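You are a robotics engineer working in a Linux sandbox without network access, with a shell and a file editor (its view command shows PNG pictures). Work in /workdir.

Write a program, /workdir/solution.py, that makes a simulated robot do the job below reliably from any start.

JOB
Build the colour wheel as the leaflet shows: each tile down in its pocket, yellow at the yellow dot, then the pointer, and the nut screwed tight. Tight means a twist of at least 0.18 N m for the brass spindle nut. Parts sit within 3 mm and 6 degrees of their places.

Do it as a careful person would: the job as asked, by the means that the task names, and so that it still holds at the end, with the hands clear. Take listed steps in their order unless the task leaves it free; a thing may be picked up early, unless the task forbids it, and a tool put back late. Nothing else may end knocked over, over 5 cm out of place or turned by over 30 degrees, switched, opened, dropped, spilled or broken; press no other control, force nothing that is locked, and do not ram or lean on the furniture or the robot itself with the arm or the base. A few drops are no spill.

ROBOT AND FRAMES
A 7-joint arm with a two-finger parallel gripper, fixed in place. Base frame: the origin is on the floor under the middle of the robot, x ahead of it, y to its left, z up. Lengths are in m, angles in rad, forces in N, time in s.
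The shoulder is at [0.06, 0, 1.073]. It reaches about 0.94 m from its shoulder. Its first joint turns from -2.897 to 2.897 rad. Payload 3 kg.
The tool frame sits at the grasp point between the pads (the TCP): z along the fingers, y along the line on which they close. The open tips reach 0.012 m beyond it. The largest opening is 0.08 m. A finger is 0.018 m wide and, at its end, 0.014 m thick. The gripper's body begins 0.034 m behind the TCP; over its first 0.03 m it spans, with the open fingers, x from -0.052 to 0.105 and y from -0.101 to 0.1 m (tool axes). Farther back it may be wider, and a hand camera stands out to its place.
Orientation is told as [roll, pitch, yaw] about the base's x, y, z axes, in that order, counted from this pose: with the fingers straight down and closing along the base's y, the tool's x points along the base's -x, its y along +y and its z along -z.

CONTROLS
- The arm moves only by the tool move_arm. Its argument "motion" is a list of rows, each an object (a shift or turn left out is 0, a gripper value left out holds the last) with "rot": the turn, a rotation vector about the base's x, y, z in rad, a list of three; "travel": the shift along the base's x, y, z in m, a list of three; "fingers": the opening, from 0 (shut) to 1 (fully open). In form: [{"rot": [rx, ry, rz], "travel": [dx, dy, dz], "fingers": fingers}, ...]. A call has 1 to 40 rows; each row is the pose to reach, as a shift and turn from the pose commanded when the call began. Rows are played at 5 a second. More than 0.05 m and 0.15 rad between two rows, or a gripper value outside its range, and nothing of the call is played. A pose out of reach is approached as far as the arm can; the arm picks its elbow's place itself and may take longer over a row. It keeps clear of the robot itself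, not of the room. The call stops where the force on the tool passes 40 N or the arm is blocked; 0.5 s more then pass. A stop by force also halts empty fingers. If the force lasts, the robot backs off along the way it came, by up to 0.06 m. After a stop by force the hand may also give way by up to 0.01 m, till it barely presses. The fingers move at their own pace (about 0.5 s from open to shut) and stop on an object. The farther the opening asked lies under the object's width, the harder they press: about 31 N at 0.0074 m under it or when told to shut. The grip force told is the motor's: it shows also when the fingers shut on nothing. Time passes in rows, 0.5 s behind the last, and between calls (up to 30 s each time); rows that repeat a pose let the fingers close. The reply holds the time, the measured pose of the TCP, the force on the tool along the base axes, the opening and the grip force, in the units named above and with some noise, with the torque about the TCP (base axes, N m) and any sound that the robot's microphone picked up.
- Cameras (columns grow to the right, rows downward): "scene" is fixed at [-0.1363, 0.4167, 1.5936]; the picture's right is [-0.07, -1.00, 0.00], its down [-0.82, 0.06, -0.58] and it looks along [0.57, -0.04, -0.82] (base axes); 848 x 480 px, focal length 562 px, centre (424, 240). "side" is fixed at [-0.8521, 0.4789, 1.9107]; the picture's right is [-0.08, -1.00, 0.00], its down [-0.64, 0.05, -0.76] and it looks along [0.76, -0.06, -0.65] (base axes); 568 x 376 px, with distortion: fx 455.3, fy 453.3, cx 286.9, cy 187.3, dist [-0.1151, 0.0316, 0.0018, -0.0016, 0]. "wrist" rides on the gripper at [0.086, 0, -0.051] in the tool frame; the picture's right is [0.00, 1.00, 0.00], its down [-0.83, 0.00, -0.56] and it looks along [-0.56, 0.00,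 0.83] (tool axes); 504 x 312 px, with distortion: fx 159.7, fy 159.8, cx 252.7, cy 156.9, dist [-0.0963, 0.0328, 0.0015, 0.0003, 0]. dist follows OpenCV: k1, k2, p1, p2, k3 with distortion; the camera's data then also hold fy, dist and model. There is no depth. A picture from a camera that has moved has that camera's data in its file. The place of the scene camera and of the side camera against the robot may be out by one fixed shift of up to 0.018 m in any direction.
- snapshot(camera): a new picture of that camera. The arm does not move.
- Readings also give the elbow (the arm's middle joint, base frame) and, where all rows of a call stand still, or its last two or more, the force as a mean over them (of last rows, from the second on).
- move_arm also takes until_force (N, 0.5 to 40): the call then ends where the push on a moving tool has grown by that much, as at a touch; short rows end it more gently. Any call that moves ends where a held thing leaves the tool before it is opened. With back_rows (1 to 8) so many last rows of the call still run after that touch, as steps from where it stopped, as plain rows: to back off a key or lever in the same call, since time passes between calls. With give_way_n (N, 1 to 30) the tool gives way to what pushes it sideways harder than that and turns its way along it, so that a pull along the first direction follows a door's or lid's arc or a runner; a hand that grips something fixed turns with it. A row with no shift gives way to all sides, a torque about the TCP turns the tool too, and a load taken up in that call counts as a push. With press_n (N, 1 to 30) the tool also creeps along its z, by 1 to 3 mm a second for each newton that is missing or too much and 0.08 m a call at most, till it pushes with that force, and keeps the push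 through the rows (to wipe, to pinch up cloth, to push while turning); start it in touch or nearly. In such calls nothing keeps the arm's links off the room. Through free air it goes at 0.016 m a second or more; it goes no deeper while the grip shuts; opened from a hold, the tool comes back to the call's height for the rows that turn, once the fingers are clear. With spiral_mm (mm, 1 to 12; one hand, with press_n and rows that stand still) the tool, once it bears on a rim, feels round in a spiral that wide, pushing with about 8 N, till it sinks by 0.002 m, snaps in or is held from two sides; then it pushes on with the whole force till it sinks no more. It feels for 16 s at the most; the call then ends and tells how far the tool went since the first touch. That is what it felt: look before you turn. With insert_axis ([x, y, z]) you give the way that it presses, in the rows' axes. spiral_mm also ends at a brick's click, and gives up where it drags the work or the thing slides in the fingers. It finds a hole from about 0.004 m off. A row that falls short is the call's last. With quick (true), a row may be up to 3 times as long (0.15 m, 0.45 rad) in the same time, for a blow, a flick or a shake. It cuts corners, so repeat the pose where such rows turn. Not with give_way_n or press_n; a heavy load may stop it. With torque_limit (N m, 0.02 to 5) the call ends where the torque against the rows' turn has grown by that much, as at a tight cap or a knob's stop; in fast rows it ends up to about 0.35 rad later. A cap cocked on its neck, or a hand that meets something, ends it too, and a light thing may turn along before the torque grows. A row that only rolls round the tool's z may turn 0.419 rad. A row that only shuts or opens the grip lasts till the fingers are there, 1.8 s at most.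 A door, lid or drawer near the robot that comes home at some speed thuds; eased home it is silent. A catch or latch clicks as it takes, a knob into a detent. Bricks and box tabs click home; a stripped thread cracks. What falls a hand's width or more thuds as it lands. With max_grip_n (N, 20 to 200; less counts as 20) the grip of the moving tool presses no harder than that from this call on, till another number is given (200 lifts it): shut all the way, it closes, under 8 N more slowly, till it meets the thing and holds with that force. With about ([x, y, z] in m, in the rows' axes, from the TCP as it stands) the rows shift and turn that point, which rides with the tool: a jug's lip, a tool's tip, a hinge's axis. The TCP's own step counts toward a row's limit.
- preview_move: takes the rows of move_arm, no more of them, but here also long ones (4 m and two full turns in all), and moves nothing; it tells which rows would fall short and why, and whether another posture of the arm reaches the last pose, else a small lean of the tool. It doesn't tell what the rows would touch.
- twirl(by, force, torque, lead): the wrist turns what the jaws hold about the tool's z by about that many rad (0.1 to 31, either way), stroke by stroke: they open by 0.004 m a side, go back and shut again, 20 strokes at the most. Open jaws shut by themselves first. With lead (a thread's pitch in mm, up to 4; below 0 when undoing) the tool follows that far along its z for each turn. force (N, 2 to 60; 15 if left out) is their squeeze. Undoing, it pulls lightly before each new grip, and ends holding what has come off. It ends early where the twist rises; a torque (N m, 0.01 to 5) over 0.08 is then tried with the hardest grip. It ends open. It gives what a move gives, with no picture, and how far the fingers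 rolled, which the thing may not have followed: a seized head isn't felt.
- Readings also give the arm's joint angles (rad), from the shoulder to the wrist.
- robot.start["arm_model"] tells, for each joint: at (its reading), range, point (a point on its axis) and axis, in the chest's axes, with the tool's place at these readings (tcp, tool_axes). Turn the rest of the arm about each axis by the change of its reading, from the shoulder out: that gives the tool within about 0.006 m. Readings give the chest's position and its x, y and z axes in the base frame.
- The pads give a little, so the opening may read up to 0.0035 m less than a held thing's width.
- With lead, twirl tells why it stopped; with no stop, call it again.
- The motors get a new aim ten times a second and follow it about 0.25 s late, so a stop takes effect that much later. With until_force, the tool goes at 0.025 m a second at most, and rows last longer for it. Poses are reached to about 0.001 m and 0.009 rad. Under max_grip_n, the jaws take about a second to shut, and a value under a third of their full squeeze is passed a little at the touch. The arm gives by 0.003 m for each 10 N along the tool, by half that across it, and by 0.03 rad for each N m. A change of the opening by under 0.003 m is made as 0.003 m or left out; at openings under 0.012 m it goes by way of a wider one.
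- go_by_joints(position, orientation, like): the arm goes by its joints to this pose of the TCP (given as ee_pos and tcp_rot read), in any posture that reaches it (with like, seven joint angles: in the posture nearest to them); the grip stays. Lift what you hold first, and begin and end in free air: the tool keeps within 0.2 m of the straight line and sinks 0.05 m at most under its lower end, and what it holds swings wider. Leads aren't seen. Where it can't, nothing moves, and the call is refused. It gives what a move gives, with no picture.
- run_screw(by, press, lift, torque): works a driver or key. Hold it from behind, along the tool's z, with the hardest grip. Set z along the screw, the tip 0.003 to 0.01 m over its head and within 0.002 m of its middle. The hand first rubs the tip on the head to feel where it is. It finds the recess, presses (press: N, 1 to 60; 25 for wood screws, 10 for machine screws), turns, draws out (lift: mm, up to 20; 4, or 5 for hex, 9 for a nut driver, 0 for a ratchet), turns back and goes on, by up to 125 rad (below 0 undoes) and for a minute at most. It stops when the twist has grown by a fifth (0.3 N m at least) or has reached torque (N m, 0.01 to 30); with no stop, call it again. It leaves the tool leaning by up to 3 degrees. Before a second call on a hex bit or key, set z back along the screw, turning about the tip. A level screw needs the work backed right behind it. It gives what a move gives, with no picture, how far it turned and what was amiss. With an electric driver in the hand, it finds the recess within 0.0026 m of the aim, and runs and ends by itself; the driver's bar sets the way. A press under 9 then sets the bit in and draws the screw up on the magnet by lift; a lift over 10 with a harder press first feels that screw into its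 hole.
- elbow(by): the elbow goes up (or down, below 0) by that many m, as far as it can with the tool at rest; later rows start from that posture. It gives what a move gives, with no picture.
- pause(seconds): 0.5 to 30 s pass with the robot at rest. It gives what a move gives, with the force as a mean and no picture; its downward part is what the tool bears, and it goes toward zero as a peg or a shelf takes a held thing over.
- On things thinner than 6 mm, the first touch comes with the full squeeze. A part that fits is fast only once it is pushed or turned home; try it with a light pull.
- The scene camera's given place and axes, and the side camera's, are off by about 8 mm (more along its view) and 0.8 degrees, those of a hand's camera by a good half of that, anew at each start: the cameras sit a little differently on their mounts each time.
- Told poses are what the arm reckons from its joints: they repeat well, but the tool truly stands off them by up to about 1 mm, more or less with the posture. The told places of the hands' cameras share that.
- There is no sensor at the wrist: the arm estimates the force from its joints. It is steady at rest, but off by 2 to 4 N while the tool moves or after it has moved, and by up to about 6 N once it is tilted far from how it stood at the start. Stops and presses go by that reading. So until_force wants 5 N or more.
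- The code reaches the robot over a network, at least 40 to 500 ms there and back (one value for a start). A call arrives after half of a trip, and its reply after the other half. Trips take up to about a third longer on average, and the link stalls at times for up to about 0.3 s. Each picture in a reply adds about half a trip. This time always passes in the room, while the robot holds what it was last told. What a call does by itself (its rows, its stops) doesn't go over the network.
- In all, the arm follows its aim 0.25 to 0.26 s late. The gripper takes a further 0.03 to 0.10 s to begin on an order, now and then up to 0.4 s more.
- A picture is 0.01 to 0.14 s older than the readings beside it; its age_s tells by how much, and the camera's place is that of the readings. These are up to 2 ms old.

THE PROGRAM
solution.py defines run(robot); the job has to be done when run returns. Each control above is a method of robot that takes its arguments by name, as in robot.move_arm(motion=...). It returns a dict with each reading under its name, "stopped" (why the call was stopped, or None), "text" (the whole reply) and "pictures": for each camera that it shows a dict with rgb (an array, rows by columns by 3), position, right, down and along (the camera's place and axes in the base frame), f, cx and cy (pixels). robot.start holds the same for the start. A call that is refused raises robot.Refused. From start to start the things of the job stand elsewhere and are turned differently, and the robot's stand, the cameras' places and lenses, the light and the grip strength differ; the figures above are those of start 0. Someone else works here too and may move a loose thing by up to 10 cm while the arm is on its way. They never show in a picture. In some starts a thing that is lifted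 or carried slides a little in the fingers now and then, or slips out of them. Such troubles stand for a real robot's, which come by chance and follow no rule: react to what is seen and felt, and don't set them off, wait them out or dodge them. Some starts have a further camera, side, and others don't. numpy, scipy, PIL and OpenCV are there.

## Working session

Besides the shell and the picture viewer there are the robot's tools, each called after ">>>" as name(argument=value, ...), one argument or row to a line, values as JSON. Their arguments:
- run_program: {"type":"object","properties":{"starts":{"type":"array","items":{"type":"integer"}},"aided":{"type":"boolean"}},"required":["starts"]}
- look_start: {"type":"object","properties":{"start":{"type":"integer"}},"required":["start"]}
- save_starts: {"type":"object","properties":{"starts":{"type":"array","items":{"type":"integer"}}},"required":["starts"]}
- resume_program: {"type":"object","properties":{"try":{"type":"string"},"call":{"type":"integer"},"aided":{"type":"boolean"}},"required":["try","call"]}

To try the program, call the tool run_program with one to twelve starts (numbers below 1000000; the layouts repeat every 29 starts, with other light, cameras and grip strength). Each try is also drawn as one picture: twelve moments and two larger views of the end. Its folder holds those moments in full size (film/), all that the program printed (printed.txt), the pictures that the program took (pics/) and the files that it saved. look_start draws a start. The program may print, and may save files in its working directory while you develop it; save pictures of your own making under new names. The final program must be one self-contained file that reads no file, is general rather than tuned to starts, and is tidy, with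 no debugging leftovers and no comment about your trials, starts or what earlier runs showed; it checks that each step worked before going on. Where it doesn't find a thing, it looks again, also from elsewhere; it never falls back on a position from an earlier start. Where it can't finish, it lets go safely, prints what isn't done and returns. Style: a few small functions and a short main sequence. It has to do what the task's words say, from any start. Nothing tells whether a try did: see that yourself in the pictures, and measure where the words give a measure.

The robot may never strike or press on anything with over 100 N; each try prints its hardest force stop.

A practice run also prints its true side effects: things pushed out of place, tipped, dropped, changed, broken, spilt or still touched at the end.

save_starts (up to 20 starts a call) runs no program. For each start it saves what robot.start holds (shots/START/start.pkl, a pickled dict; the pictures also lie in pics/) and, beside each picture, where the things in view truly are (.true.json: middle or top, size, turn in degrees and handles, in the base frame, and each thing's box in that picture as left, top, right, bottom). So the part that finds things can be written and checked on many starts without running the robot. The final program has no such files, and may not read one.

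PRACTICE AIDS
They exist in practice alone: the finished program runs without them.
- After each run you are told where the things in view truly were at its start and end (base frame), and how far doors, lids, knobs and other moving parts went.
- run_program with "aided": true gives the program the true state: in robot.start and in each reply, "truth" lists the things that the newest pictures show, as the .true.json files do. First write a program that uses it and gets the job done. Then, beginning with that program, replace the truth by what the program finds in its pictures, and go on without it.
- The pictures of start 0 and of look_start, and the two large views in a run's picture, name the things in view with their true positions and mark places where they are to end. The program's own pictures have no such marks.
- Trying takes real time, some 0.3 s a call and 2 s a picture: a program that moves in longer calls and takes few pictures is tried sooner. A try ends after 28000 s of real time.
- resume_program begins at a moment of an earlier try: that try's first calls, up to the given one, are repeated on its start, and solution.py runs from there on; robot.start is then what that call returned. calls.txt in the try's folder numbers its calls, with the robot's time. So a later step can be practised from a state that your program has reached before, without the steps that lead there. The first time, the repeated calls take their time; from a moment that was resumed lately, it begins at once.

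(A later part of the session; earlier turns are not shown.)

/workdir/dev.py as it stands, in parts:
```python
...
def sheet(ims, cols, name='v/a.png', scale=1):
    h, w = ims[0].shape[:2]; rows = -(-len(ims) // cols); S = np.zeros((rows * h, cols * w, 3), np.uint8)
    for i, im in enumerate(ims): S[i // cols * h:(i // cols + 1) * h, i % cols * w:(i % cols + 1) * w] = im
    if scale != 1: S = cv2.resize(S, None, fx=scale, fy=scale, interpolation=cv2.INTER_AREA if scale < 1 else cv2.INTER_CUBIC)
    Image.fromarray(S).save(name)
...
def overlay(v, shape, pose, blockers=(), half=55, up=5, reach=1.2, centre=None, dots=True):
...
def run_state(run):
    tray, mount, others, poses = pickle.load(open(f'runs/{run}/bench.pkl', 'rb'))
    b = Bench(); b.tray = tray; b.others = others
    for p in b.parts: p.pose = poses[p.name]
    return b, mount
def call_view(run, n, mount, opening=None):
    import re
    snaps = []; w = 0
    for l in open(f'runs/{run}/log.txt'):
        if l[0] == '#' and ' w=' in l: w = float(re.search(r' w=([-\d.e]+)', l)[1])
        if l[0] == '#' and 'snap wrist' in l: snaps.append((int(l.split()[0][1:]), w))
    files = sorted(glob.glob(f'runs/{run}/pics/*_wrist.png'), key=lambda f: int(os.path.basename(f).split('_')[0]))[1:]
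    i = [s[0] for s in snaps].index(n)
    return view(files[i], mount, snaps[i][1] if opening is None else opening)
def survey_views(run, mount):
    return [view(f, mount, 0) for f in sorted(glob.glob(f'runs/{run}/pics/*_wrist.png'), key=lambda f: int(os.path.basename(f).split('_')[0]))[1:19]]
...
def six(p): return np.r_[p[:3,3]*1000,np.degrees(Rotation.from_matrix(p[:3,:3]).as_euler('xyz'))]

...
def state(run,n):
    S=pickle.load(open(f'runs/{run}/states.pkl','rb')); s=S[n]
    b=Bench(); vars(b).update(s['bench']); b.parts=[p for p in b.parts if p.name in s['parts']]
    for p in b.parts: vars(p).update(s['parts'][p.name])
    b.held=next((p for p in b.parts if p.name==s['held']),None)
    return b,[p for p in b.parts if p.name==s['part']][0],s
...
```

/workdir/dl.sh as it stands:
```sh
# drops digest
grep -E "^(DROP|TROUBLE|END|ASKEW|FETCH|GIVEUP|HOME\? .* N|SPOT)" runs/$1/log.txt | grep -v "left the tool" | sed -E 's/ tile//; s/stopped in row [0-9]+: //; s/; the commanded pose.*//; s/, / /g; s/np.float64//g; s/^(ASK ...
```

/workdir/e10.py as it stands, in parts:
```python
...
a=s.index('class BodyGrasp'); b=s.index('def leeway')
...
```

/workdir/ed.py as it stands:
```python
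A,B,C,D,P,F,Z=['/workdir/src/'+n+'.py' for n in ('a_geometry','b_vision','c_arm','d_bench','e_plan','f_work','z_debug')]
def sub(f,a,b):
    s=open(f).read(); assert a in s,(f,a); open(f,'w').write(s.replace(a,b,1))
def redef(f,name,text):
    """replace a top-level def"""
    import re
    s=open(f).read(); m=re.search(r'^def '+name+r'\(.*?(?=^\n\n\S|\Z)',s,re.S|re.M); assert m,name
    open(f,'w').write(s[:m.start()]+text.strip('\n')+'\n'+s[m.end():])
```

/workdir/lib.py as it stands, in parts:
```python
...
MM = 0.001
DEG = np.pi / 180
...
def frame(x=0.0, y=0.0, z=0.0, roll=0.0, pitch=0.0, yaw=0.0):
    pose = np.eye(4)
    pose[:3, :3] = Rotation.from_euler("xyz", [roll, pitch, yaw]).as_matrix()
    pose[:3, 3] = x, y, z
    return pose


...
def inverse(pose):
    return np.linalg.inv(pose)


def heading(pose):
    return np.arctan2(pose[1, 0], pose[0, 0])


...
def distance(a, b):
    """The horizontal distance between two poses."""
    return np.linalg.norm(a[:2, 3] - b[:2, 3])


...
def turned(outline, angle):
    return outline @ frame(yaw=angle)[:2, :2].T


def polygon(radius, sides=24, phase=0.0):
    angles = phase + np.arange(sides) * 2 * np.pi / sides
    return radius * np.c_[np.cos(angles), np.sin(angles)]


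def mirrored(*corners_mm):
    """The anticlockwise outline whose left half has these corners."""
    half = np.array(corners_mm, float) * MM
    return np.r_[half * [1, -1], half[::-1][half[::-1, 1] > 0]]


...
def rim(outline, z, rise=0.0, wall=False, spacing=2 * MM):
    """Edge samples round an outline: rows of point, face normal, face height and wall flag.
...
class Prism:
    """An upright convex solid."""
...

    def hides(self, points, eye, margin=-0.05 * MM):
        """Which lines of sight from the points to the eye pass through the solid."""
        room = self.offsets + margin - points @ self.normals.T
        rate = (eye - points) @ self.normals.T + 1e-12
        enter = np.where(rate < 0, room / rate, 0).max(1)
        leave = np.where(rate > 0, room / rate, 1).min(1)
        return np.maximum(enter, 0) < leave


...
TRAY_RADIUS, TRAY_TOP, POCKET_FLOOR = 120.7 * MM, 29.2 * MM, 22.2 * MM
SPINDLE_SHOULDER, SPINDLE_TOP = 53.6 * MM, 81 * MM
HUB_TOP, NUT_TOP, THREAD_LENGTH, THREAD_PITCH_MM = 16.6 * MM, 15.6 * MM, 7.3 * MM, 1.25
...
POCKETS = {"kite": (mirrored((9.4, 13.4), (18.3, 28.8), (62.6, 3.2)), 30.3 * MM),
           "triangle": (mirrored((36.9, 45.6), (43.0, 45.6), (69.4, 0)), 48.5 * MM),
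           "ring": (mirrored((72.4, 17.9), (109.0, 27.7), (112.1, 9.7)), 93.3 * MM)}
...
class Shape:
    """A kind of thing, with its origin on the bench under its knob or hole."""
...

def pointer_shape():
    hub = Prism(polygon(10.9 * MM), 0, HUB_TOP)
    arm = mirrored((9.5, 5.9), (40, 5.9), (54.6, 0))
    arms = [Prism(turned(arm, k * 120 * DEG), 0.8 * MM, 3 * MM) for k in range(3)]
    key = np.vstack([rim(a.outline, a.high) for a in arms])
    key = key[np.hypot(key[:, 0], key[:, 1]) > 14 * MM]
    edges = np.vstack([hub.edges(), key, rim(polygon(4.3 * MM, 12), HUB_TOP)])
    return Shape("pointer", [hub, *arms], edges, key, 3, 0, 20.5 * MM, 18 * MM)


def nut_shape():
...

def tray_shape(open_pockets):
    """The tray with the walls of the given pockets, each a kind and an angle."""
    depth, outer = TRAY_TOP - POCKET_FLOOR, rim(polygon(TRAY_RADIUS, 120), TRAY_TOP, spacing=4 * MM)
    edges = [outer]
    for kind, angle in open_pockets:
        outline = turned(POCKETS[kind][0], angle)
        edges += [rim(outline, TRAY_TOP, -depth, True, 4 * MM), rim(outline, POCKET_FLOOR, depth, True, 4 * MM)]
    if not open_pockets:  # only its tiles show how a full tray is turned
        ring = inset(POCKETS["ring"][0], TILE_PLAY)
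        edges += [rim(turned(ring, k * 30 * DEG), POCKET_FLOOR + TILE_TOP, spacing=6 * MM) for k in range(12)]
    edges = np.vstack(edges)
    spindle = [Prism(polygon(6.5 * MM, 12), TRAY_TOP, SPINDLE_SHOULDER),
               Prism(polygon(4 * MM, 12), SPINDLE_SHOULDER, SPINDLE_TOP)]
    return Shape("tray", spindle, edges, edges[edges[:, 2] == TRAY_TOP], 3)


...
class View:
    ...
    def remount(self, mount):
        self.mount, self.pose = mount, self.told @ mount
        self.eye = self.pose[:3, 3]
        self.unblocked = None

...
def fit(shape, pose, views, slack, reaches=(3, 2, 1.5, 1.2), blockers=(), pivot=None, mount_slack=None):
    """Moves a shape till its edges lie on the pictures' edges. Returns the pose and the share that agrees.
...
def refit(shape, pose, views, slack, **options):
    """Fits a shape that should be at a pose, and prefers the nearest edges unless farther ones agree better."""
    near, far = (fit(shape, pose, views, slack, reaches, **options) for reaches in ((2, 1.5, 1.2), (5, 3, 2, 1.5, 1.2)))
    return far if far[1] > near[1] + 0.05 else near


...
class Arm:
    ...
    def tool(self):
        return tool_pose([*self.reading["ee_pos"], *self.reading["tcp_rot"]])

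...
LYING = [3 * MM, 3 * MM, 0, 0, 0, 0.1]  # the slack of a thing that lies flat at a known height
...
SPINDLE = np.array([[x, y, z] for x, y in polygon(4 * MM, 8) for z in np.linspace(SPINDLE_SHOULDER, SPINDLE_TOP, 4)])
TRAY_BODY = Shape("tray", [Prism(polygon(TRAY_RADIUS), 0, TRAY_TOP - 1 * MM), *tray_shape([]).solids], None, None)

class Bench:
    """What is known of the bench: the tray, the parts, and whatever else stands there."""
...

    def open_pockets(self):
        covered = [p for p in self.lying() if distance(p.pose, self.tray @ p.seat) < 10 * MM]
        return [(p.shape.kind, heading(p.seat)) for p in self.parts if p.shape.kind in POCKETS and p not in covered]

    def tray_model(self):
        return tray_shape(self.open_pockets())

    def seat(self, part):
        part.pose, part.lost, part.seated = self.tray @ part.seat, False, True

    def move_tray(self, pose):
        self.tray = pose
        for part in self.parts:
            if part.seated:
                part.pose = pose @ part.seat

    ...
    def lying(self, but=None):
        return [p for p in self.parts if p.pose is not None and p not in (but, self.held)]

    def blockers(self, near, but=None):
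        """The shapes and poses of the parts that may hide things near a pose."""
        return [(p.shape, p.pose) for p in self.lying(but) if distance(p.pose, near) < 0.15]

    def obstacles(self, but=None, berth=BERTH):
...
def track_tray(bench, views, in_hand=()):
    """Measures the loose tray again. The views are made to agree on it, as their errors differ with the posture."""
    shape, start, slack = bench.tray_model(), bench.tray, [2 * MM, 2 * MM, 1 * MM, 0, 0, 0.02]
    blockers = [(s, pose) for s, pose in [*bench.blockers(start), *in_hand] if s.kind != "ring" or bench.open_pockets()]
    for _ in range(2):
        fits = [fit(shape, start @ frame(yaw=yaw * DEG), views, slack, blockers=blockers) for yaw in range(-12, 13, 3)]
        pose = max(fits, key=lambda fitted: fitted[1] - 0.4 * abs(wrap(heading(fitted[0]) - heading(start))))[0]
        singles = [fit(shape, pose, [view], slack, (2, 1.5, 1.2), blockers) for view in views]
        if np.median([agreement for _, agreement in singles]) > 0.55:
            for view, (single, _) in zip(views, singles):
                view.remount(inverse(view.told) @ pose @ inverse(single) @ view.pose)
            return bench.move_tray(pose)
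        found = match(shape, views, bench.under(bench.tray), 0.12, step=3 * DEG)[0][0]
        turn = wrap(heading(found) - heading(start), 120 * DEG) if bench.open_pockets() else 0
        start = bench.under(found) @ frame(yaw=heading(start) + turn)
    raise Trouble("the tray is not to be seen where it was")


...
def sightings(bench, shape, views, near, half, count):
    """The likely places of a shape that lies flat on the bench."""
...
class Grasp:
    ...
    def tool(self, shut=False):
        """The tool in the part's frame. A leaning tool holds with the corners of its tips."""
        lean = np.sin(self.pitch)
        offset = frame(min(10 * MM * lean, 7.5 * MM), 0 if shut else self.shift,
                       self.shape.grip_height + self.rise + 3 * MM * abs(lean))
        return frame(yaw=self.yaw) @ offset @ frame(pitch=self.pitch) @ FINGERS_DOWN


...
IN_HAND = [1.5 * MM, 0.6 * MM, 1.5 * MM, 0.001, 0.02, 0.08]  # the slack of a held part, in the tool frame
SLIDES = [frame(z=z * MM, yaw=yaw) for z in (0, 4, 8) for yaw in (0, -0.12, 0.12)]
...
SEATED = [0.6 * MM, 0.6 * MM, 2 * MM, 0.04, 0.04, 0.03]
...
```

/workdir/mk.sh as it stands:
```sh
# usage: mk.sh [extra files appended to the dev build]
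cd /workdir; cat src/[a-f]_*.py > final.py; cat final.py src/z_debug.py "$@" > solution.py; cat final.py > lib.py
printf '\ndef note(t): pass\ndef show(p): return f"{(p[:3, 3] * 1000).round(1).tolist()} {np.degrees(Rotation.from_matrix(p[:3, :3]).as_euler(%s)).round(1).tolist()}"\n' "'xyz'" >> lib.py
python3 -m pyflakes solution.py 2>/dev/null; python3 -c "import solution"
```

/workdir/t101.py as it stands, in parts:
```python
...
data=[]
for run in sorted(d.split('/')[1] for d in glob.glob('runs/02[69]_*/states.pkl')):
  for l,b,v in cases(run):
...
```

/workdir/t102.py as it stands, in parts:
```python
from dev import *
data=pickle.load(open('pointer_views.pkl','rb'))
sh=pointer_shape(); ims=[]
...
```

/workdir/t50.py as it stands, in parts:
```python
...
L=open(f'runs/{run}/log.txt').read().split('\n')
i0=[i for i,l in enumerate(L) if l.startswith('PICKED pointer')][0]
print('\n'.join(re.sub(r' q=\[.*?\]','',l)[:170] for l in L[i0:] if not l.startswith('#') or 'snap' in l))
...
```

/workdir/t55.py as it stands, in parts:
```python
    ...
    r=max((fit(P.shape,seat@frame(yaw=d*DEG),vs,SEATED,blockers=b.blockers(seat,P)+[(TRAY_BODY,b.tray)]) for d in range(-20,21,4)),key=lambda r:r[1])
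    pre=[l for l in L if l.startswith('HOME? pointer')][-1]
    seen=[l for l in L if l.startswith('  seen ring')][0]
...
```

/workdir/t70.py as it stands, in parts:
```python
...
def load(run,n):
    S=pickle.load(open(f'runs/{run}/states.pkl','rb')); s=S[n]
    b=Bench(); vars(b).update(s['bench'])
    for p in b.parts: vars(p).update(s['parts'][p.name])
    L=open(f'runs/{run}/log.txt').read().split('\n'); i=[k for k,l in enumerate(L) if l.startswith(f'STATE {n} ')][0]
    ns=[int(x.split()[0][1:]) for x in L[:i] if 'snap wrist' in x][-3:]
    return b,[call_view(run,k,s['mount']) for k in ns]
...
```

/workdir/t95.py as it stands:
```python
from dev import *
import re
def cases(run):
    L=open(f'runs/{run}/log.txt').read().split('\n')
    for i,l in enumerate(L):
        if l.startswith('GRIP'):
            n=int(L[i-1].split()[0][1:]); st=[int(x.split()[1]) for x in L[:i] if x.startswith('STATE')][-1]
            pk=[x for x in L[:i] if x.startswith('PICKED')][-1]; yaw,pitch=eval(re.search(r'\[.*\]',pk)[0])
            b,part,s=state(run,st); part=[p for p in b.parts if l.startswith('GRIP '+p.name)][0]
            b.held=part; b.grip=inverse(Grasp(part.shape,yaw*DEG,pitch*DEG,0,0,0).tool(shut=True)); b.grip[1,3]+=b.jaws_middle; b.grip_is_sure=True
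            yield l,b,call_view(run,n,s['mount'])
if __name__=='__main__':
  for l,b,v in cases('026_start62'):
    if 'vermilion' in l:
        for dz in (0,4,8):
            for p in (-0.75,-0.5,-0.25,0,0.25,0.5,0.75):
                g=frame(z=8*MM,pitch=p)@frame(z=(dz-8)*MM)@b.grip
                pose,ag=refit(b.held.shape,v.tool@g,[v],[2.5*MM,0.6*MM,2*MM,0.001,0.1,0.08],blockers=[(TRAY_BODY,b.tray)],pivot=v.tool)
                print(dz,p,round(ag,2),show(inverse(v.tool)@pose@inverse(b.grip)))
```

```bash
cd /workdir && cat > t103.py <<'E'
from dev import *
data=pickle.load(open('pointer_views.pkl','rb'))
def mk(p):
    w0,x1,w1,x2,lo,z,r,ht,hole,hl=p
    hub = Prism(polygon(r * MM), hl*MM, ht*MM)
    arm = mirrored((9.5, w0), (x1, w1), (x2, 0))
    arms = [Prism(turned(arm, k * 120 * DEG), lo * MM, z * MM) for k in range(3)]
    key = np.vstack([a.edges() for a in arms])
    key = key[np.hypot(key[:, 0], key[:, 1]) > 14 * MM]
    edges = np.vstack([hub.edges(), key, rim(polygon(hole * MM, 12), ht*MM)])
    return Shape("pointer", [hub, *arms], edges, key[key[:,2]==z*MM], 3, 0, 20.5 * MM, 18 * MM)
def score(p,pr=False):
    sh=mk(p); a=[]; D=[]
    for i,(run,l,g,tray,v) in enumerate(data):
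        q,ag=refit(sh,v.tool@g,[v],IN_HAND,blockers=[(TRAY_BODY,tray)],pivot=v.tool); a.append(ag)
        D.append(six(inverse(v.tool)@q@inverse(g)))
    D=np.array(D)
    if pr: print(np.round(a,2).tolist()); print(D[:,0].round(1).tolist()); print(D.mean(0).round(2),D.std(0).round(2))
    return np.mean(a)-0.05*np.mean(D[:,0]**2)
if __name__=='__main__':
  p=np.array([5.9,40,5.9,54.6,0.8,3,10.9,16.6,4.3,0])
  best=score(p,True); print(best)
  for step in (0.6,0.3,0.3,0.15):
    for i in range(len(p)):
        for s in (-1,1):
            while True:
                q=p.copy(); q[i]+=s*step*(3 if i==1 else 1); sc=score(q)
                if sc>best+0.002: p,best=q,sc
                else: break
    print(step,p.round(2),round(best,3),flush=True)
  score(p,True)
E
time python3 t103.py
```

```text
[0.74, 0.8, 0.73, 0.75, 0.7, 0.74, 0.83, 0.61, 0.76, 0.79, 0.78, 0.35, 0.61, 0.75, 0.65, 0.61, 0.81, 0.66, 0.77, 0.73, 0.74, 0.79, 0.72, 0.71, 0.8]
[-2.4, -2.5, -1.7, -1.7, -1.7, -2.0, -1.1, -1.7, -1.2, -0.5, -1.4, -0.1, -1.2, 0.1, -1.8, -0.6, -1.5, -1.7, -0.9, -0.8, -1.6, -2.4, -1.9, -1.7, -1.6]
[-1.43  0.09  0.23 -0.    0.2   0.58] [0.66 0.28 0.44 0.   0.5  1.24]
0.5923527291251044
0.6 [ 4.7 38.2  5.9 53.4  0.8  3.  10.9 16.   4.9 -0.6] 0.769
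0.3 [ 5.  38.2  5.6 53.4  0.8  3.  10.9 16.   4.9 -0.6] 0.793
0.3 [ 5.  38.2  5.6 53.4  0.8  3.  10.9 16.   4.9 -0.6] 0.793
0.15 [ 5.   38.2   5.6  53.55  0.8   3.   10.9  16.    4.9  -0.6 ] 0.796
[0.77, 0.85, 0.79, 0.93, 0.88, 0.84, 0.84, 0.87, 0.89, 0.87, 0.88, 0.41, 0.71, 0.69, 0.74, 0.76, 0.92, 0.83, 0.88, 0.87, 0.66, 0.89, 0.88, 0.82, 0.75]
[-0.4, -0.4, -0.4, 0.3, 0.3, 0.1, -0.2, 0.5, 0.0, 0.1, 0.6, -0.1, 0.5, -0.8, 0.4, 0.2, 0.7, 0.2, 0.6, -0.2, -0.2, -0.1, -0.1, -1.1, -1.4]
[-0.04  0.08 -0.97 -0.   -0.11  0.3 ] [0.51 0.23 0.47 0.   0.3  1.11]
real	1m4.338s
user	1m4.294s
sys	0m0.196s
```

```bash
cd /workdir && cat > t104.py <<'E'
from t103 import *
p=np.array([5.,38.2,5.6,53.5,1.4,3.6,10.9,16.6,4.8,0])
best=score(p,True); print(best)
for step in (0.4,0.2,0.2):
    for i in (0,1,2,3,4,5,6,8):
        for s in (-1,1):
            while True:
                q=p.copy(); q[i]+=s*step*(3 if i==1 else 1); sc=score(q)
                if sc>best+0.002: p,best=q,sc
                else: break
    print(step,p.round(2),round(best,3),flush=True)
score(p,True)
sh=mk(p); ims=[]
for i in (11,12,13,20,23,24):
    run,l,g,tray,v=data[i]
    R=[refit(sh,v.tool@s@g,[v],IN_HAND,blockers=[(TRAY_BODY,tray)],pivot=v.tool) for s in SLIDES]
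    pose,ag=max(R,key=lambda f:f[1]); print(run,l,round(R[0][1],2),round(ag,2),six(inverse(v.tool)@pose@inverse(g)).round(1))
E
time python3 t104.py
```

```text
[0.77, 0.87, 0.79, 0.91, 0.89, 0.83, 0.8, 0.86, 0.9, 0.87, 0.88, 0.43, 0.71, 0.7, 0.73, 0.76, 0.92, 0.85, 0.86, 0.86, 0.66, 0.9, 0.89, 0.82, 0.72]
[-0.4, -0.3, -0.3, 0.4, 0.4, 0.1, -0.1, 0.5, 0.1, 0.2, 0.6, 0.5, 0.6, -0.7, 0.3, 0.2, 0.8, 0.2, 0.7, -0.1, -0.0, -0.1, -0.2, -0.9, -1.4]
[ 0.05  0.07 -0.44 -0.   -0.06  0.34] [0.51 0.21 0.46 0.   0.35 1.19]
0.7950463033360822
0.4 [ 5.  38.2  5.6 53.5  1.4  3.6 10.9 16.6  4.8  0. ] 0.795
0.2 [ 5.  38.8  5.6 53.5  1.4  3.6 10.9 16.6  4.8  0. ] 0.799
0.2 [ 5.  38.8  5.6 53.5  1.4  3.6 10.9 16.6  4.8  0. ] 0.799
[0.8, 0.89, 0.78, 0.95, 0.9, 0.84, 0.87, 0.88, 0.91, 0.89, 0.92, 0.23, 0.74, 0.72, 0.72, 0.75, 0.93, 0.86, 0.9, 0.86, 0.69, 0.9, 0.91, 0.78, 0.76]
[-0.6, -0.5, -0.5, 0.1, 0.3, -0.0, -0.2, 0.3, -0.3, -0.1, 0.4, 0.4, 0.4, -1.0, 0.1, 0.1, 0.7, 0.0, 0.2, -0.5, -0.1, -0.3, -0.3, -1.1, -1.8]
[-0.18  0.07 -0.29 -0.   -0.06  0.23] [0.54 0.21 0.44 0.   0.3  1.02]
029_start65 GRIP pointer 0.44/0.62 [-0.0, 0.0, 0.0] [-0.0, 0.0, -0.0] 0.23 0.74 [-0.9  0.2  4.  -0.  -0.2  7.4]
029_start65 GRIP pointer 0.46/0.57 [0.0, 0.0, 0.0] [-0.0, 0.0, 0.0] 0.74 0.74 [ 0.4  0.2 -0.1  0.   0.  -0. ]
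029_start65 GRIP pointer 0.65/0.65 [0.2, 0.2, -0.4] [-0.0, -0.4, 2.2] 0.72 0.72 [-1.   0.3  0.2  0.  -0.1  0.7]
029_start80 GRIP pointer 0.67/0.67 [-0.3, -0.2, -0.0] [0.0, -0.6, -0.3] 0.69 0.77 [-0.4 -0.2 -0.2  0.  -0.1 -0.6]
029_start85 GRIP pointer 0.71/0.71 [-0.3, -0.3, -0.2] [-0.0, -0.5, -0.4] 0.78 0.79 [-1.5  0.5  1.   0.   0.1  0.4]
029_start86 GRIP pointer 0.73/0.73 [-1.7, 0.5, 0.4] [-0.0, -0.5, 0.4] 0.76 0.76 [-1.8  0.4  0.3  0.  -0.3  0.4]
real	0m38.979s
user	0m39.009s
sys	0m0.148s
```

```bash
cd /workdir && cp lib.py lib_old.py && python3 - <<'E'
from ed import *
redef(A,'pointer_shape','''
def pointer_shape():
    hub = Prism(polygon(10.9 * MM), 0, HUB_TOP)
    blade = mirrored((9.5, 5), (38.8, 5.6), (53.5, 0))
    blades = [Prism(turned(blade, k * 120 * DEG), 1.4 * MM, 3.6 * MM) for k in range(3)]
    outer = np.vstack([solid.edges() for solid in blades])
    outer = outer[np.hypot(outer[:, 0], outer[:, 1]) > 14 * MM]
    edges = np.vstack([hub.edges(), outer, rim(polygon(4.7 * MM, 12), HUB_TOP)])
    return Shape("pointer", [hub, *blades], edges, outer[outer[:, 2] == blades[0].high], 3, 0, 20.5 * MM, 18 * MM)
''')
E
sh mk.sh; cat > t105.py <<'E'
from dev import *
import lib_old
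old=lib_old.pointer_shape(); new=pointer_shape()
for run in sorted(d.split('/')[1] for d in glob.glob('runs/02[69]_*/states.pkl')):
    b,m=run_state(run); p=[p for p in b.parts if p.name=='pointer'][0]
    if p.pose is None: print(run,'none'); continue
    vs=survey_views(run,m); out=[]
    b.height=b.tray[2,3]
    for sh in (old,new):
        S=sightings(b,sh,vs,p.pose,0.02,1)
        out.append(S and round(S[0].quality,2))
    L=open(f'runs/{run}/log.txt').read().split('\n'); o2=[]
    for i,l in enumerate(L):
        if l.startswith('PICKED pointer'):
            n=[int(x.split()[0][1:]) for x in L[:i] if 'snap wrist' in x][-1]; st=[int(x.split()[1]) for x in L[:i] if x.startswith('STATE')][-1]
            b,part,s=state(run,st); v=call_view(run,n,s['mount'])
            R=[refit(sh,part.pose,[v],LYING) for sh in (old,new)]
            o2.append((round(R[0][1],2),round(R[1][1],2),round(distance(R[0][0],R[1][0])/MM,1)))
        if l.startswith('HOME? pointer'):
            n=[int(x.split()[0][1:]) for x in L[:i] if 'snap wrist' in x][-1]; st=[int(x.split()[1]) for x in L[i:]+['STATE -1'] if x.startswith('STATE')][0]
            if st<0: continue
            b,part,s=state(run,st); v=call_view(run,n,s['mount']); track_tray(b,[v]); part=b.parts[-2]; seat=b.tray@part.seat
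            R=[fit(sh,seat,[v],SEATED,blockers=b.blockers(seat,part)+[(TRAY_BODY,b.tray)]) for sh in (old,new)]
            o2.append(('H',round(R[0][1],2),round(R[1][1],2),six(inverse(seat)@R[1][0])[:3].round(1).tolist()))
    print(run,str(out+o2).replace('np.float64',''))
E
time python3 t105.py
```

```text
026_start54 [(0.55), (0.57), ((0.95), (0.99), (0.1)), ((0.97), (0.8), (0.3)), ('H', (0.83), (0.8), [0.0, 0.5, 0.4])]
026_start55 [(0.49), (0.51), ((0.98), (0.97), (0.2)), ('H', (0.7), (0.76), [0.1, 0.1, 0.5])]
026_start56 [(0.58), (0.56), ((0.92), (0.95), (0.2)), ('H', (0.69), (0.73), [-0.1, -0.1, -0.5])]
026_start57 [(0.49), (0.5)]
026_start58 [(0.64), (0.67), ((0.98), (0.81), (0.3)), ('H', (0.79), (0.78), [0.5, -0.3, 0.7])]
026_start59 [(0.51), (0.56), ((0.73), (0.99), (0.2)), ((0.95), (0.95), (0.2)), ('H', (0.73), (0.71), [0.2, -0.3, 1.2])]
026_start60 [(0.52), (0.53), ((0.8), (0.73), (0.4)), ((0.86), (0.79), (0.3)), ('H', (0.71), (0.79), [0.3, 0.0, 0.7])]
026_start61 [(0.59), (0.6), ((0.73), (0.96), (0.3)), ((0.86), (0.87), (0.2)), ('H', (0.72), (0.82), [0.4, -0.2, -0.2])]
026_start62 [(0.43), (0.44)]
026_start63 [(0.59), (0.63), ((0.8), (0.98), (0.1)), ((0.97), (0.83), (0.3)), ('H', (0.78), (0.81), [0.3, 0.1, 0.6])]
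026_start64 [(0.44), (0.48), ((0.84), (0.87), (0.3)), ((0.96), (0.87), (0.3)), ('H', (0.77), (0.85), [0.3, 0.4, 0.2])]
026_start68 [(0.58), (0.58), ((0.92), (0.88), (0.2)), ('H', (0.77), (0.75), [0.3, -0.4, -0.4])]
029_start29 [(0.62), (0.64), ((0.98), (0.98), (0.2)), ('H', (0.83), (0.85), [0.0, 0.6, 0.5])]
029_start65 [(0.63), (0.66), ((0.85), (0.9), (0.2)), ((0.95), (0.88), (0.2)), ((0.85), (0.98), (0.4)), ('H', (0.74), (0.76), [0.3, -0.4, 0.7])]
029_start66 [(0.59), (0.6), ((0.91), (0.96), (0.1)), ((0.9), (0.92), (0.3)), ('H', (0.68), (0.8), [-0.1, -0.2, -0.4])]
029_start67 [(0.61), (0.65), ((0.94), (0.7), (0.6)), ('H', (0.83), (0.82), [0.3, -0.7, 0.5])]
029_start75 [(0.52), (0.57), ((0.98), (0.97), (0.2)), ('H', (0.75), (0.8), [0.4, -0.7, -0.1])]
029_start76 [(0.54), (0.55), ((0.96), (0.86), (0.3)), ('H', (0.72), (0.81), [0.3, 0.5, 0.4])]
029_start78 [(0.64), (0.61), ((0.94), (0.87), (0.2)), ('H', (0.81), (0.79), [0.5, 0.1, 0.2])]
029_start80 [(0.53), (0.56), ((0.95), (0.94), (0.1)), ('H', (0.71), (0.76), [0.1, 0.1, 0.1])]
029_start82 [(0.58), (0.6), ((0.68), (0.97), (0.3)), ((0.94), (0.77), (0.4)), ('H', (0.79), (0.8), [-0.2, 0.5, 0.6])]
029_start84 [(0.59), (0.62), ((0.95), (0.79), (0.4)), ('H', (0.74), (0.74), [0.3, -0.4, 0.4])]
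029_start85 [(0.54), (0.54), ((0.93), (0.95), (0.1)), ('H', (0.65), (0.71), [-0.0, -0.1, -0.2])]
029_start86 [(0.55), (0.56), ((0.96), (0.99), (0.0)), ((0.84), (0.89), (0.2)), ('H', (0.74), (0.83), [0.3, -0.3, -0.2])]
real	0m26.800s
user	0m26.353s
sys	0m0.532s
```

```bash
cd /workdir && for r in runs/02[69]_*; do echo "$r $(grep -c '^TRAY' $r/log.txt) $(grep -c '^SPIRAL' $r/log.txt) $(grep -c '^TROUBLE' $r/log.txt)"; done | paste - - - ; grep -E "^(TRAY|PICKED|SPIRAL|TROUBLE)" runs/029_start29/log.txt | sed -E 's/stopped in row [0-9]+: //; s/; the commanded pose.*//; s/, / /g' | cut -c1-70 | awk '/^PICKED/{printf "\n"} {printf "%s | ", $0}' | grep TRAY | cut -c1-400
```

```text
runs/026_start54 0 8 1	runs/026_start55 2 7 1	runs/026_start56 0 4 1
runs/026_start57 2 3 10	runs/026_start58 2 4 8	runs/026_start59 0 4 1
runs/026_start60 1 8 2	runs/026_start61 1 7 0	runs/026_start62 2 10 4
runs/026_start63 5 3 1	runs/026_start64 0 4 0	runs/026_start68 3 7 1
runs/029_start29 9 9 7	runs/029_start65 1 6 3	runs/029_start66 0 4 1
runs/029_start67 2 6 0	runs/029_start75 4 7 1	runs/029_start76 1 4 0
runs/029_start78 2 4 1	runs/029_start80 3 3 0	runs/029_start82 1 4 0
runs/029_start84 3 4 0	runs/029_start85 1 4 1	runs/029_start86 1 8 2
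PICKED teal ring tile [0.0 0.0] 0 w=0.0112 | SPIRAL None | TRAY [-1.5 -0.6 -0.1] [0.0 0.0 0.2] | TROUBLE the hand met something on its way down to the lime ring tile | 
PICKED lime ring tile [0.0 0.0] 0 w=0.0112 | SPIRAL it sank and bears again or is held from two sides | TROUBLE the lime ring tile does not seem to sit right | TRAY [-0.1 -0.1 -0.4] [0.0 0.0 1.5] | 
PICKED amber ring tile [0.0 0.0] 0 w=0.0112 | TRAY [0.5 0.3 0.3] [0.0 0.0 -2.9] | SPIRAL it sank and bears again or is held from two sides | 
PICKED lime ring tile [0.0 0.0] 0 w=0.0112 | SPIRAL it sank and bears again or is held from two sides | TROUBLE the lime ring tile does not seem to sit right | TRAY [0.1 -0.1 -0.2] [0.0 0.0 1.8] | 
PICKED lime ring tile [0.0 0.0] 0 w=0.0112 | TRAY [-0.2 -0.4 0.1] [0.0 0.0 2.9] | TRAY [0.2 -0.1 -0.5] [0.0 0.0 -2.9] | 
PICKED orange ring tile [50.0 0.0] 0 w=0.0126 | TRAY [0.3 -0.0 -0.1] [0.0 0.0 2.9] | SPIRAL None | TRAY [0.3 -0.2 0.0] [0.0 0.0 -2.5] | TROUBLE the orange ring tile does not seem to sit right | TROUBLE the orange ring tile was not found | 
PICKED nut [60.0 0.0] 0 w=0.0281 | TRAY [-2.3 0.3 -0.2] [0.0 0.0 -0.0] | 
```

```bash
cd /workdir && python3 - <<'E'
from ed import *
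sub(A,'''    def hides(self, points, eye''','''    def placed(self, pose):
        return Prism(turned(self.outline, heading(pose)) + pose[:2, 3], self.low + pose[2, 3], self.high + pose[2, 3])

    def hides(self, points, eye''')
redef(A,'tray_shape','''
def tray_shape(open_pockets=(), tiles=()):
    """The tray with the walls of the given pockets, each a kind and an angle, and with the given tiles in theirs."""
    depth, outer = TRAY_TOP - POCKET_FLOOR, rim(polygon(TRAY_RADIUS, 120), TRAY_TOP, spacing=4 * MM)
    edges = [outer]
    solids = [Prism(polygon(6.5 * MM, 12), TRAY_TOP, SPINDLE_SHOULDER),
              Prism(polygon(4 * MM, 12), SPINDLE_SHOULDER, SPINDLE_TOP)]
    for kind, angle in open_pockets:
        outline = turned(POCKETS[kind][0], angle)
        edges += [rim(outline, TRAY_TOP, -depth, True, 4 * MM), rim(outline, POCKET_FLOOR, depth, True, 4 * MM)]
    for tile in tiles:
        body, knob = (solid.placed(tile.seat) for solid in tile.shape.solids)
        edges += [rim(body.outline, body.high, TRAY_TOP - body.high, spacing=6 * MM)]
        solids += [body, knob]
    edges = np.vstack(edges)
    return Shape("tray", solids, edges, edges[edges[:, 2] == TRAY_TOP], 3)
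''')
sub(D,'*tray_shape([]).solids]','*tray_shape().solids]')
sub(D,'''    def open_pockets(self):
        covered = [p for p in self.lying() if distance(p.pose, self.tray @ p.seat) < 10 * MM]
        return [(p.shape.kind, heading(p.seat)) for p in self.parts if p.shape.kind in POCKETS and p not in covered]

    def tray_model(self):
        return tray_shape(self.open_pockets())
''','''    def open_pockets(self):
        covered = [p for p in self.lying() if distance(p.pose, self.tray @ p.seat) < 10 * MM]
        return [(p.shape.kind, heading(p.seat)) for p in self.parts if p.shape.kind in POCKETS and p not in covered]

    def ring(self):
        """The seated ring tiles. They show how the tray is turned once few of its pockets are open."""
        return [p for p in self.parts if p.seated and p.shape.kind == "ring"]

    def tray_model(self):
        return tray_shape(self.open_pockets(), self.ring())
''')
sub(D,'''    def blockers(self, near, but=None):
        """The shapes and poses of the parts that may hide things near a pose."""
        return [(p.shape, p.pose) for p in self.lying(but) if distance(p.pose, near) < 0.15]
''','''    def blockers(self, near, *but):
        """The shapes and poses of the parts that may hide things near a pose."""
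        return [(p.shape, p.pose) for p in self.lying() if p not in but and distance(p.pose, near) < 0.15]
''')
sub(D,'''    blockers = [(s, pose) for s, pose in [*bench.blockers(start), *in_hand] if s.kind != "ring" or bench.open_pockets()]
''','''    blockers = [*bench.blockers(start, *bench.ring()), *in_hand]
''')
E
sh mk.sh; cat > t106.py <<'E'
from t95 import *
import lib_old, lib, copy
def clone(mod,b):
    c=mod.Bench(); vars(c).update({k:v for k,v in vars(b).items() if k not in('parts','held')})
    for p,q in zip(c.parts,b.parts): vars(p).update({k:v for k,v in vars(q).items() if k!='shape'})
    c.held=b.held and c.parts[b.parts.index(b.held)]
    return c
for run in sys.argv[1:]:
  for l,b,v in cases(run):
    n=len(b.open_pockets())
    if n not in (0,1,2,3,6,9): continue
    mount=v.mount; out=[]
    for mod in (lib_old,lib):
        R=[]
        for d in (0,3,-3):
            c=clone(mod,b); c.move_tray(b.tray@frame(yaw=d*DEG)); v.remount(mount); t=time.time()
            try: mod.track_tray(c,[v],[(c.held.shape,v.tool@c.grip)]); R.append(six(inverse(b.tray)@c.tray)[[0,1,5]])
            except mod.Trouble: R.append(np.full(3,np.nan))
        out.append(np.array(R))
    print(run[-2:],n,'old',out[0][0].round(1),'spread %.1f'%np.ptp(out[0][:,2]),'new',out[1][0].round(1),'spread %.1f'%np.ptp(out[1][:,2]),'%.1fs'%(time.time()-t),flush=True)
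E
(python3 t106.py 029_start29 029_start75 > o0.txt 2>&1 & python3 t106.py 029_start80 026_start63 > o1.txt 2>&1; wait); cat o0.txt o1.txt
```

```text
29 9 old [-0.  -0.2  0. ] spread 0.0 new [-0.  -0.3  0. ] spread 0.0 0.3s
29 6 old [ 0.1 -0.1 -0. ] spread 0.0 new [ 0.1 -0.1 -0.2] spread 1.7 0.3s
29 3 old [-0.5 -0.1  0. ] spread 5.6 new [-0.6 -0.3 -0.2] spread 0.0 0.3s
29 2 old [0.  0.2 0.3] spread 2.6 new [-0.2  0.1  2.4] spread 0.0 0.4s
29 2 old [ 0.5  0.3 -0. ] spread 2.9 new [ 0.4  0.3 -0.2] spread 0.0 0.4s
29 1 old [-0.1 -0.1  0. ] spread 5.9 new [ 0.1 -0.   2.7] spread 0.0 0.3s
29 1 old [-0.2  0.3 -0. ] spread 6.0 new [-0.1  0.2  0.1] spread 0.0 0.4s
29 1 old [-0.3 -0.1  0.1] spread 6.2 new [-0.2 -0.1  0.1] spread 0.0 0.3s
29 1 old [ 0.3 -0.1  2.9] spread 3.1 new [ 0.3  0.  -0. ] spread 0.0 0.3s
29 1 old [-0.3 -0.2  0.2] spread 0.4 new [-0.4 -0.2  0.3] spread 0.0 0.3s
29 0 old [-0.1  0.3  0.1] spread 0.0 new [-0.1  0.2  0.2] spread 0.0 0.4s
29 0 old [-0.2  0.   0.1] spread 0.0 new [-0.3  0.   0.1] spread 0.0 0.3s
75 9 old [-0.3 -0.3  0. ] spread 0.0 new [-0.3 -0.2  0. ] spread 0.0 0.4s
75 6 old [0.5 0.4 0. ] spread 0.0 new [0.5 0.4 0. ] spread 0.0 0.4s
75 3 old [-1.   0.1  0. ] spread 2.8 new [-1.   0.  -0.2] spread 0.0 0.2s
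75 2 old [0.3 0.4 0.1] spread 2.7 new [0.5 0.4 0.7] spread 0.0 0.2s
75 1 old [-0.2  0.2  0. ] spread 6.0 new [ 0.3 -0.1 -0.1] spread 0.0 0.3s
75 0 old [-0.1  0.4  0.1] spread 0.0 new [-0.1  0.5  0. ] spread 0.0 0.3s
75 0 old [-0.1 -0.1  0. ] spread 0.0 new [-0.2  0.  -0.1] spread 0.0 0.3s
80 9 old [0.2 0.2 0.2] spread 0.0 new [0.2 0.1 0.1] spread 0.0 0.2s
80 6 old [0.6 0.5 0.1] spread 0.2 new [0.6 0.5 0.1] spread 0.0 0.3s
80 3 old [0.3 0.5 0.1] spread 2.7 new [0.5 0.6 0.9] spread 1.4 0.4s
80 2 old [ 0.1 -0.4  0. ] spread 6.0 new [ 0.9 -0.7  0.5] spread 0.0 0.3s
80 1 old [-0.5  0.1  0. ] spread 6.0 new [ 0.2  0.  -0. ] spread 3.0 0.3s
80 0 old [-0.3  0.1  0. ] spread 0.0 new [-0.4  0.   0. ] spread 0.0 0.4s
80 0 old [ 0.2 -0.1  0.1] spread 0.0 new [ 0.1 -0.1  0.1] spread 0.0 0.4s
63 9 old [-0.3 -0.1 -0.1] spread 0.0 new [-0.3  0.  -0.1] spread 0.0 0.3s
63 6 old [ 0.2 -0.   0. ] spread 2.5 new [ 0.2  0.  -0.4] spread 0.0 0.3s
63 3 old [ 0.3 -0.3  0.1] spread 2.9 new [ 0.3 -0.8  0. ] spread 0.0 0.4s
63 2 old [-0.3  0.1  0.1] spread 5.5 new [-0.2  0.1  0.2] spread 0.0 0.4s
63 1 old [-0.  -0.2 -0. ] spread 5.9 new [ 0.2 -0.2  0. ] spread 0.0 0.2s
63 0 old [0.1 0.1 0. ] spread 0.0 new [ 0.   0.1 -0. ] spread 0.0 0.3s
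63 0 old [-0.1 -0.1  0.1] spread 0.0 new [-0.1 -0.2  0.2] spread 0.0 0.3s
```

```bash
cd /workdir && cat > t107.py <<'E'
from t95 import *
for run,ns in (('029_start29',(6,2)),('029_start80',(3,2,1)),('029_start75',(2,))):
  for l,b,v in cases(run):
    n=len(b.open_pockets())
    if n not in ns: continue
    sh=b.tray_model(); bl=[*b.blockers(b.tray,*b.ring()),(b.held.shape,v.tool@b.grip)]
    R=[fit(sh,b.tray@frame(yaw=y*DEG),[v],[2*MM,2*MM,MM,0,0,0.02],blockers=bl) for y in range(-6,7,3)]
    print(run,n,len(b.ring()),[(round(six(inverse(b.tray)@p)[5],1).item(),round(a,2).item()) for p,a in R])
    if n==1: im=overlay(v,sh,R[2][0],bl,half=150,up=3,centre=(252,150))
sheet([im],1)
E
rm -f v/a.png; python3 t107.py
```

```text
029_start29 6 6 [(-5.8, 0.84), (-1.9, 0.89), (-0.2, 0.9), (2.6, 0.86), (5.9, 0.8)]
029_start29 2 10 [(-6.5, 0.7), (-3.4, 0.7), (0.7, 0.85), (2.4, 0.89), (5.1, 0.83)]
029_start29 2 10 [(-5.9, 0.68), (-2.5, 0.77), (-0.2, 0.83), (1.9, 0.77), (5.7, 0.64)]
029_start80 3 9 [(-5.9, 0.73), (-2.0, 0.81), (0.9, 0.9), (2.3, 0.9), (5.6, 0.79)]
029_start80 2 10 [(-6.1, 0.6), (-2.2, 0.71), (0.5, 0.73), (3.1, 0.69), (6.1, 0.61)]
029_start80 1 11 [(-5.9, 0.6), (-2.6, 0.65), (-0.0, 0.69), (3.0, 0.69), (5.9, 0.56)]
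029_start75 2 10 [(-5.9, 0.73), (-2.6, 0.82), (0.7, 0.85), (3.1, 0.79), (5.9, 0.73)]
```

```bash
cd /workdir && python3 - <<'E'
from ed import *
sub(D,'''        fits = [fit(shape, start @ frame(yaw=yaw * DEG), views, slack, blockers=blockers) for yaw in range(-12, 13, 3)]
''','''        fits = [fit(shape, start @ frame(yaw=k * 1.5 * DEG), views, slack, blockers=blockers) for k in range(-8, 9)]
''')
E
sh mk.sh; sed -i 's/range(-6,7,3)/np.arange(-3,4.6,1.5)/' t107.py; python3 t107.py; sed -i 's/for d in (0,3,-3)/for d in (0,2.2,-3.7)/; s/for mod in (lib_old,lib)/for mod in (lib,)/; s/,.old.,out\[0\]\[0\].round(1),.spread %.1f.%np.ptp(out\[0\]\[:,2\])//; s/out\[1\]/out[0]/g' t106.py; (python3 t106.py 029_start29 029_start75 029_start84 > o0.txt 2>&1 & python3 t106.py 029_start80 026_start63 026_start68 > o1.txt 2>&1; wait); cat o0.txt o1.txt | paste - -
```

```text
029_start29 6 6 [(-1.9, 0.89), (-0.5, 0.96), (-0.2, 0.9), (0.4, 0.95), (2.6, 0.86), (3.9, 0.87)]
029_start29 2 10 [(-3.4, 0.7), (-1.3, 0.84), (0.7, 0.85), (2.4, 0.9), (2.4, 0.89), (4.8, 0.83)]
029_start29 2 10 [(-2.5, 0.77), (-1.9, 0.74), (-0.2, 0.83), (1.8, 0.78), (1.9, 0.77), (3.8, 0.66)]
029_start80 3 9 [(-2.0, 0.81), (-0.3, 0.92), (0.9, 0.9), (0.9, 0.89), (2.3, 0.9), (4.3, 0.88)]
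029_start80 2 10 [(-2.2, 0.71), (-2.1, 0.7), (0.5, 0.73), (1.4, 0.63), (3.1, 0.69), (3.3, 0.7)]
029_start80 1 11 [(-2.6, 0.65), (-2.2, 0.65), (-0.0, 0.69), (1.3, 0.7), (3.0, 0.69), (3.1, 0.65)]
029_start75 2 10 [(-2.6, 0.82), (-1.1, 0.83), (0.7, 0.85), (0.7, 0.86), (3.1, 0.79), (3.2, 0.81)]
29 9 new [-0.  -0.3  0. ] spread 0.0 0.7s	29 6 new [-0.1  0.  -0.5] spread 0.0 0.7s
29 3 new [-0.6 -0.3 -0.2] spread 0.0 0.7s	29 2 new [-0.3  0.1  2.4] spread 0.0 0.4s
29 2 new [ 0.4  0.3 -0.2] spread 0.0 0.4s	29 1 new [-0.9 -1.   1.8] spread 0.9 0.4s
29 1 new [-0.1  0.2  0.2] spread 0.1 0.6s	29 1 new [-0.2 -0.1  0.1] spread 0.0 0.4s
29 1 new [ 0.3  0.  -0. ] spread 0.0 0.4s	29 1 new [-0.4 -0.2  0.3] spread 0.0 0.4s
29 0 new [-0.1  0.2  0.2] spread 0.0 0.4s	29 0 new [-0.3  0.   0.1] spread 0.0 0.4s
75 9 new [-0.2 -0.2  0. ] spread 0.0 0.4s	75 6 new [0.5 0.4 0. ] spread 0.0 0.4s
75 3 new [-1.   0.  -0.2] spread 0.0 0.4s	75 2 new [0.5 0.4 0.7] spread 1.9 0.6s
75 1 new [ 0.3 -0.1 -0.1] spread 0.4 0.7s	75 0 new [-0.1  0.5  0. ] spread 2.7 0.7s
75 0 new [-0.2 -0.  -0.2] spread 2.5 0.7s	84 9 new [0.3 0.  0.1] spread 0.0 0.7s
84 6 new [-0.4 -0.6  0.5] spread 0.0 0.7s	84 3 new [-0.9 -0.2 -0.3] spread 0.4 0.7s
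84 2 new [ 0.5  0.3 -0.2] spread 0.5 0.7s	84 1 new [-0.3 -0.6  0. ] spread 0.1 0.7s
84 0 new [-0.1  0.2 -0.1] spread 0.0 0.8s	84 0 new [0.1 0.2 0.4] spread 0.7 0.7s
80 9 new [0.2 0.1 0.1] spread 0.0 0.7s	80 6 new [0.6 0.5 0.1] spread 0.0 0.6s
80 3 new [ 0.6  0.6 -0.3] spread 0.0 0.4s	80 2 new [ 0.9 -0.7  0.5] spread 2.6 0.4s
80 1 new [ 0.2  0.  -0. ] spread 0.1 0.4s	80 0 new [-0.4  0.   0. ] spread 0.0 0.4s
80 0 new [ 0.1 -0.1  0.1] spread 3.1 0.4s	63 9 new [-0.3  0.  -0.1] spread 0.0 0.4s
63 6 new [ 0.2  0.  -0.4] spread 0.9 0.4s	63 3 new [ 0.3 -0.8  0. ] spread 0.0 0.5s
63 2 new [-0.1 -0.   0.1] spread 0.1 0.4s	63 1 new [ 0.2 -0.2  0. ] spread 0.0 0.7s
63 0 new [ 0.   0.1 -0.1] spread 0.0 0.7s	63 0 new [-0.1 -0.2  0.2] spread 0.1 0.5s
68 9 new [ 0.  -0.1 -0. ] spread 0.0 0.4s	68 6 new [-0.4 -0.1 -0. ] spread 0.1 0.4s
68 3 new [-0.6  0.2  1. ] spread 0.0 0.7s	68 2 new [0.1 0.2 0.2] spread 0.0 0.5s
68 1 new [-0.2 -0.7 -0.1] spread 0.0 0.7s	68 0 new [-0.4  0.  -0.1] spread 0.0 0.7s
68 0 new [ 0.1 -0.3 -0.1] spread 5.8 0.5s	
```

```bash
cd /workdir && cat > t108.py <<'E'
from t95 import *
def model(b,variant):
    sh=tray_shape(b.open_pockets(),b.ring()); base=tray_shape(b.open_pockets()); E=[base.edges]
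    for t in b.ring():
        body,knob=(s.placed(t.seat) for s in t.shape.solids)
        if variant=='none': continue
        sp=(4 if '4' in variant else 6)*MM
        E.append(rim(body.outline,body.high,TRAY_TOP-body.high,spacing=sp))
        if 'L' in variant: E.append(rim(body.outline,TRAY_TOP,body.high-TRAY_TOP,spacing=sp))
        if 'K' in variant: E.append(rim(knob.outline,knob.high,knob.low-knob.high,spacing=3*MM))
        if 'B' in variant: E.append(rim(knob.outline,knob.low,knob.high-knob.low,spacing=3*MM))
    sh.edges=np.vstack(E); return sh
V=['none','6','6K','6KB','4L','4LK']; res={k:[] for k in V}
for run in sys.argv[1:]:
  for l,b,v in cases(run):
    n=len(b.open_pockets())
    if n>3: continue
    bl=[*b.blockers(b.tray,*b.ring()),(b.held.shape,v.tool@b.grip)]
    for k in V:
        sh=model(b,k)
        R=np.array([(six(inverse(b.tray)@p)[5],a) for p,a in (fit(sh,b.tray@frame(yaw=y*DEG),[v],[2*MM,2*MM,MM,0,0,0.02],blockers=bl) for y in np.arange(-4.5,4.6,1.5))])
        near=R[abs(R[:,0])<1.6]; far=R[abs(R[:,0])>=1.6]; i=near[:,1].argmax()
        res[k].append((near[i,0],near[i,1],near[i,1]-far[:,1].max()))
for k in V:
    r=np.array(res[k]); print(k,'rms yaw %.2f ag %.2f margin mean %.3f'%(np.sqrt((r[:,0]**2).mean()),r[:,1].mean(),r[:,2].mean()),np.sort(r[:,2])[:8].round(2),len(r))
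E
(python3 t108.py 029_start65 029_start75 029_start84 029_start66 029_start67 > o0.txt 2>&1 & python3 t108.py 029_start80 026_start63 026_start68 029_start82 029_start85 > o1.txt 2>&1; wait); cat o0.txt o1.txt
```

```text
none rms yaw 0.96 ag 0.98 margin mean 0.026 [-0.    0.    0.    0.    0.01  0.01  0.01  0.01] 28
6 rms yaw 0.43 ag 0.85 margin mean 0.061 [-0.01 -0.    0.02  0.02  0.02  0.03  0.04  0.04] 28
6K rms yaw 0.40 ag 0.78 margin mean 0.125 [0.05 0.07 0.08 0.08 0.08 0.09 0.09 0.09] 28
6KB rms yaw 0.27 ag 0.76 margin mean 0.140 [0.06 0.06 0.07 0.08 0.09 0.1  0.11 0.11] 28
4L rms yaw 0.37 ag 0.72 margin mean 0.088 [-0.04  0.03  0.04  0.05  0.05  0.06  0.06  0.06] 28
4LK rms yaw 0.31 ag 0.71 margin mean 0.121 [0.03 0.05 0.05 0.05 0.07 0.08 0.08 0.1 ] 28
none rms yaw 0.93 ag 0.98 margin mean 0.022 [-0.    0.    0.    0.    0.    0.01  0.01  0.01] 25
6 rms yaw 0.41 ag 0.84 margin mean 0.044 [-0.01 -0.01  0.01  0.02  0.02  0.03  0.03  0.03] 25
6K rms yaw 0.35 ag 0.77 margin mean 0.115 [0.05 0.05 0.07 0.07 0.08 0.09 0.09 0.09] 25
6KB rms yaw 0.21 ag 0.76 margin mean 0.144 [0.09 0.09 0.11 0.11 0.11 0.11 0.11 0.12] 25
4L rms yaw 0.37 ag 0.71 margin mean 0.071 [-0.01  0.01  0.01  0.02  0.02  0.03  0.04  0.04] 25
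4LK rms yaw 0.28 ag 0.70 margin mean 0.120 [0.04 0.04 0.06 0.07 0.07 0.08 0.09 0.1 ] 25
```

```bash
cd /workdir && python3 - <<'E'
from ed import *
sub(A,'''        edges += [rim(body.outline, body.high, TRAY_TOP - body.high, spacing=6 * MM)]
''','''        edges += [rim(body.outline, body.high, TRAY_TOP - body.high, spacing=6 * MM), knob.edges()]
''')
E
sh mk.sh; cat > t109.py <<'E'
from t95 import *
R=[]
for run in sys.argv[1:]:
  for l,b,v in cases(run):
    n=len(b.open_pockets())
    if n not in (0,1,4,8): continue
    bl=[*b.blockers(b.tray,*b.ring()),(b.held.shape,v.tool@b.grip)]; sh=b.tray_model(); sl=[2*MM,2*MM,MM,0,0,0.02]
    p,a=fit(sh,b.tray,[v],sl,blockers=bl)
    old=fit(tray_shape(b.open_pockets()),b.tray,[v],sl,blockers=b.blockers(b.tray)+bl[-1:])[0]
    wrong=max(fit(sh,b.tray@frame(x,y),[v],sl,blockers=bl)[1] for x,y in polygon(12*MM,4))
    R.append((n,a,wrong,*six(inverse(old)@p)[[0,1,2,5]]))
R=np.array(R)
for n in (0,1,4,8):
    r=R[R[:,0]==n]; print(n,len(r),'ag',np.sort(r[:,1])[:4].round(2),r[:,1].mean().round(2),'wrong',np.sort(r[:,2])[-3:].round(2),'diff mean',r[:,3:].mean(0).round(2),'sd',r[:,3:].std(0).round(2))
E
(python3 t109.py $(cd runs; ls -d 029_*) > o0.txt 2>&1 & python3 t109.py $(cd runs; ls -d 026_*) > o1.txt 2>&1; wait); cat o0.txt o1.txt
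```

```text
0 27 ag [0.71 0.72 0.73 0.73] 0.76 wrong [0.36 0.38 0.39] diff mean [ 0.14  0.   -0.04  0.04] sd [0.14 0.06 0.08 0.07]
1 16 ag [0.56 0.59 0.61 0.64] 0.71 wrong [0.38 0.4  0.44] diff mean [ 0.25  0.02 -0.15  0.11] sd [0.31 0.27 0.19 0.23]
4 12 ag [0.66 0.7  0.71 0.72] 0.75 wrong [0.36 0.36 0.41] diff mean [ 0.   -0.17 -0.04  0.17] sd [0.55 0.33 0.57 0.19]
8 13 ag [0.84 0.85 0.88 0.9 ] 0.91 wrong [0.41 0.43 0.51] diff mean [ 0.01  0.05 -0.04  0.04] sd [0.04 0.09 0.05 0.07]
0 20 ag [0.75 0.75 0.75 0.75] 0.79 wrong [0.35 0.36 0.38] diff mean [ 0.05 -0.05 -0.04  0.02] sd [0.06 0.07 0.09 0.06]
1 11 ag [0.68 0.7  0.73 0.74] 0.76 wrong [0.35 0.36 0.37] diff mean [ 0.3   0.07 -0.21 -0.23] sd [0.27 0.25 0.15 1.04]
4 13 ag [0.67 0.69 0.72 0.73] 0.78 wrong [0.38 0.39 0.43] diff mean [ 0.1  -0.13 -0.14  0.19] sd [0.08 0.2  0.12 0.21]
8 13 ag [0.8  0.82 0.83 0.85] 0.89 wrong [0.43 0.45 0.45] diff mean [ 0.02  0.07 -0.01 -0.03] sd [0.07 0.12 0.07 0.12]
```

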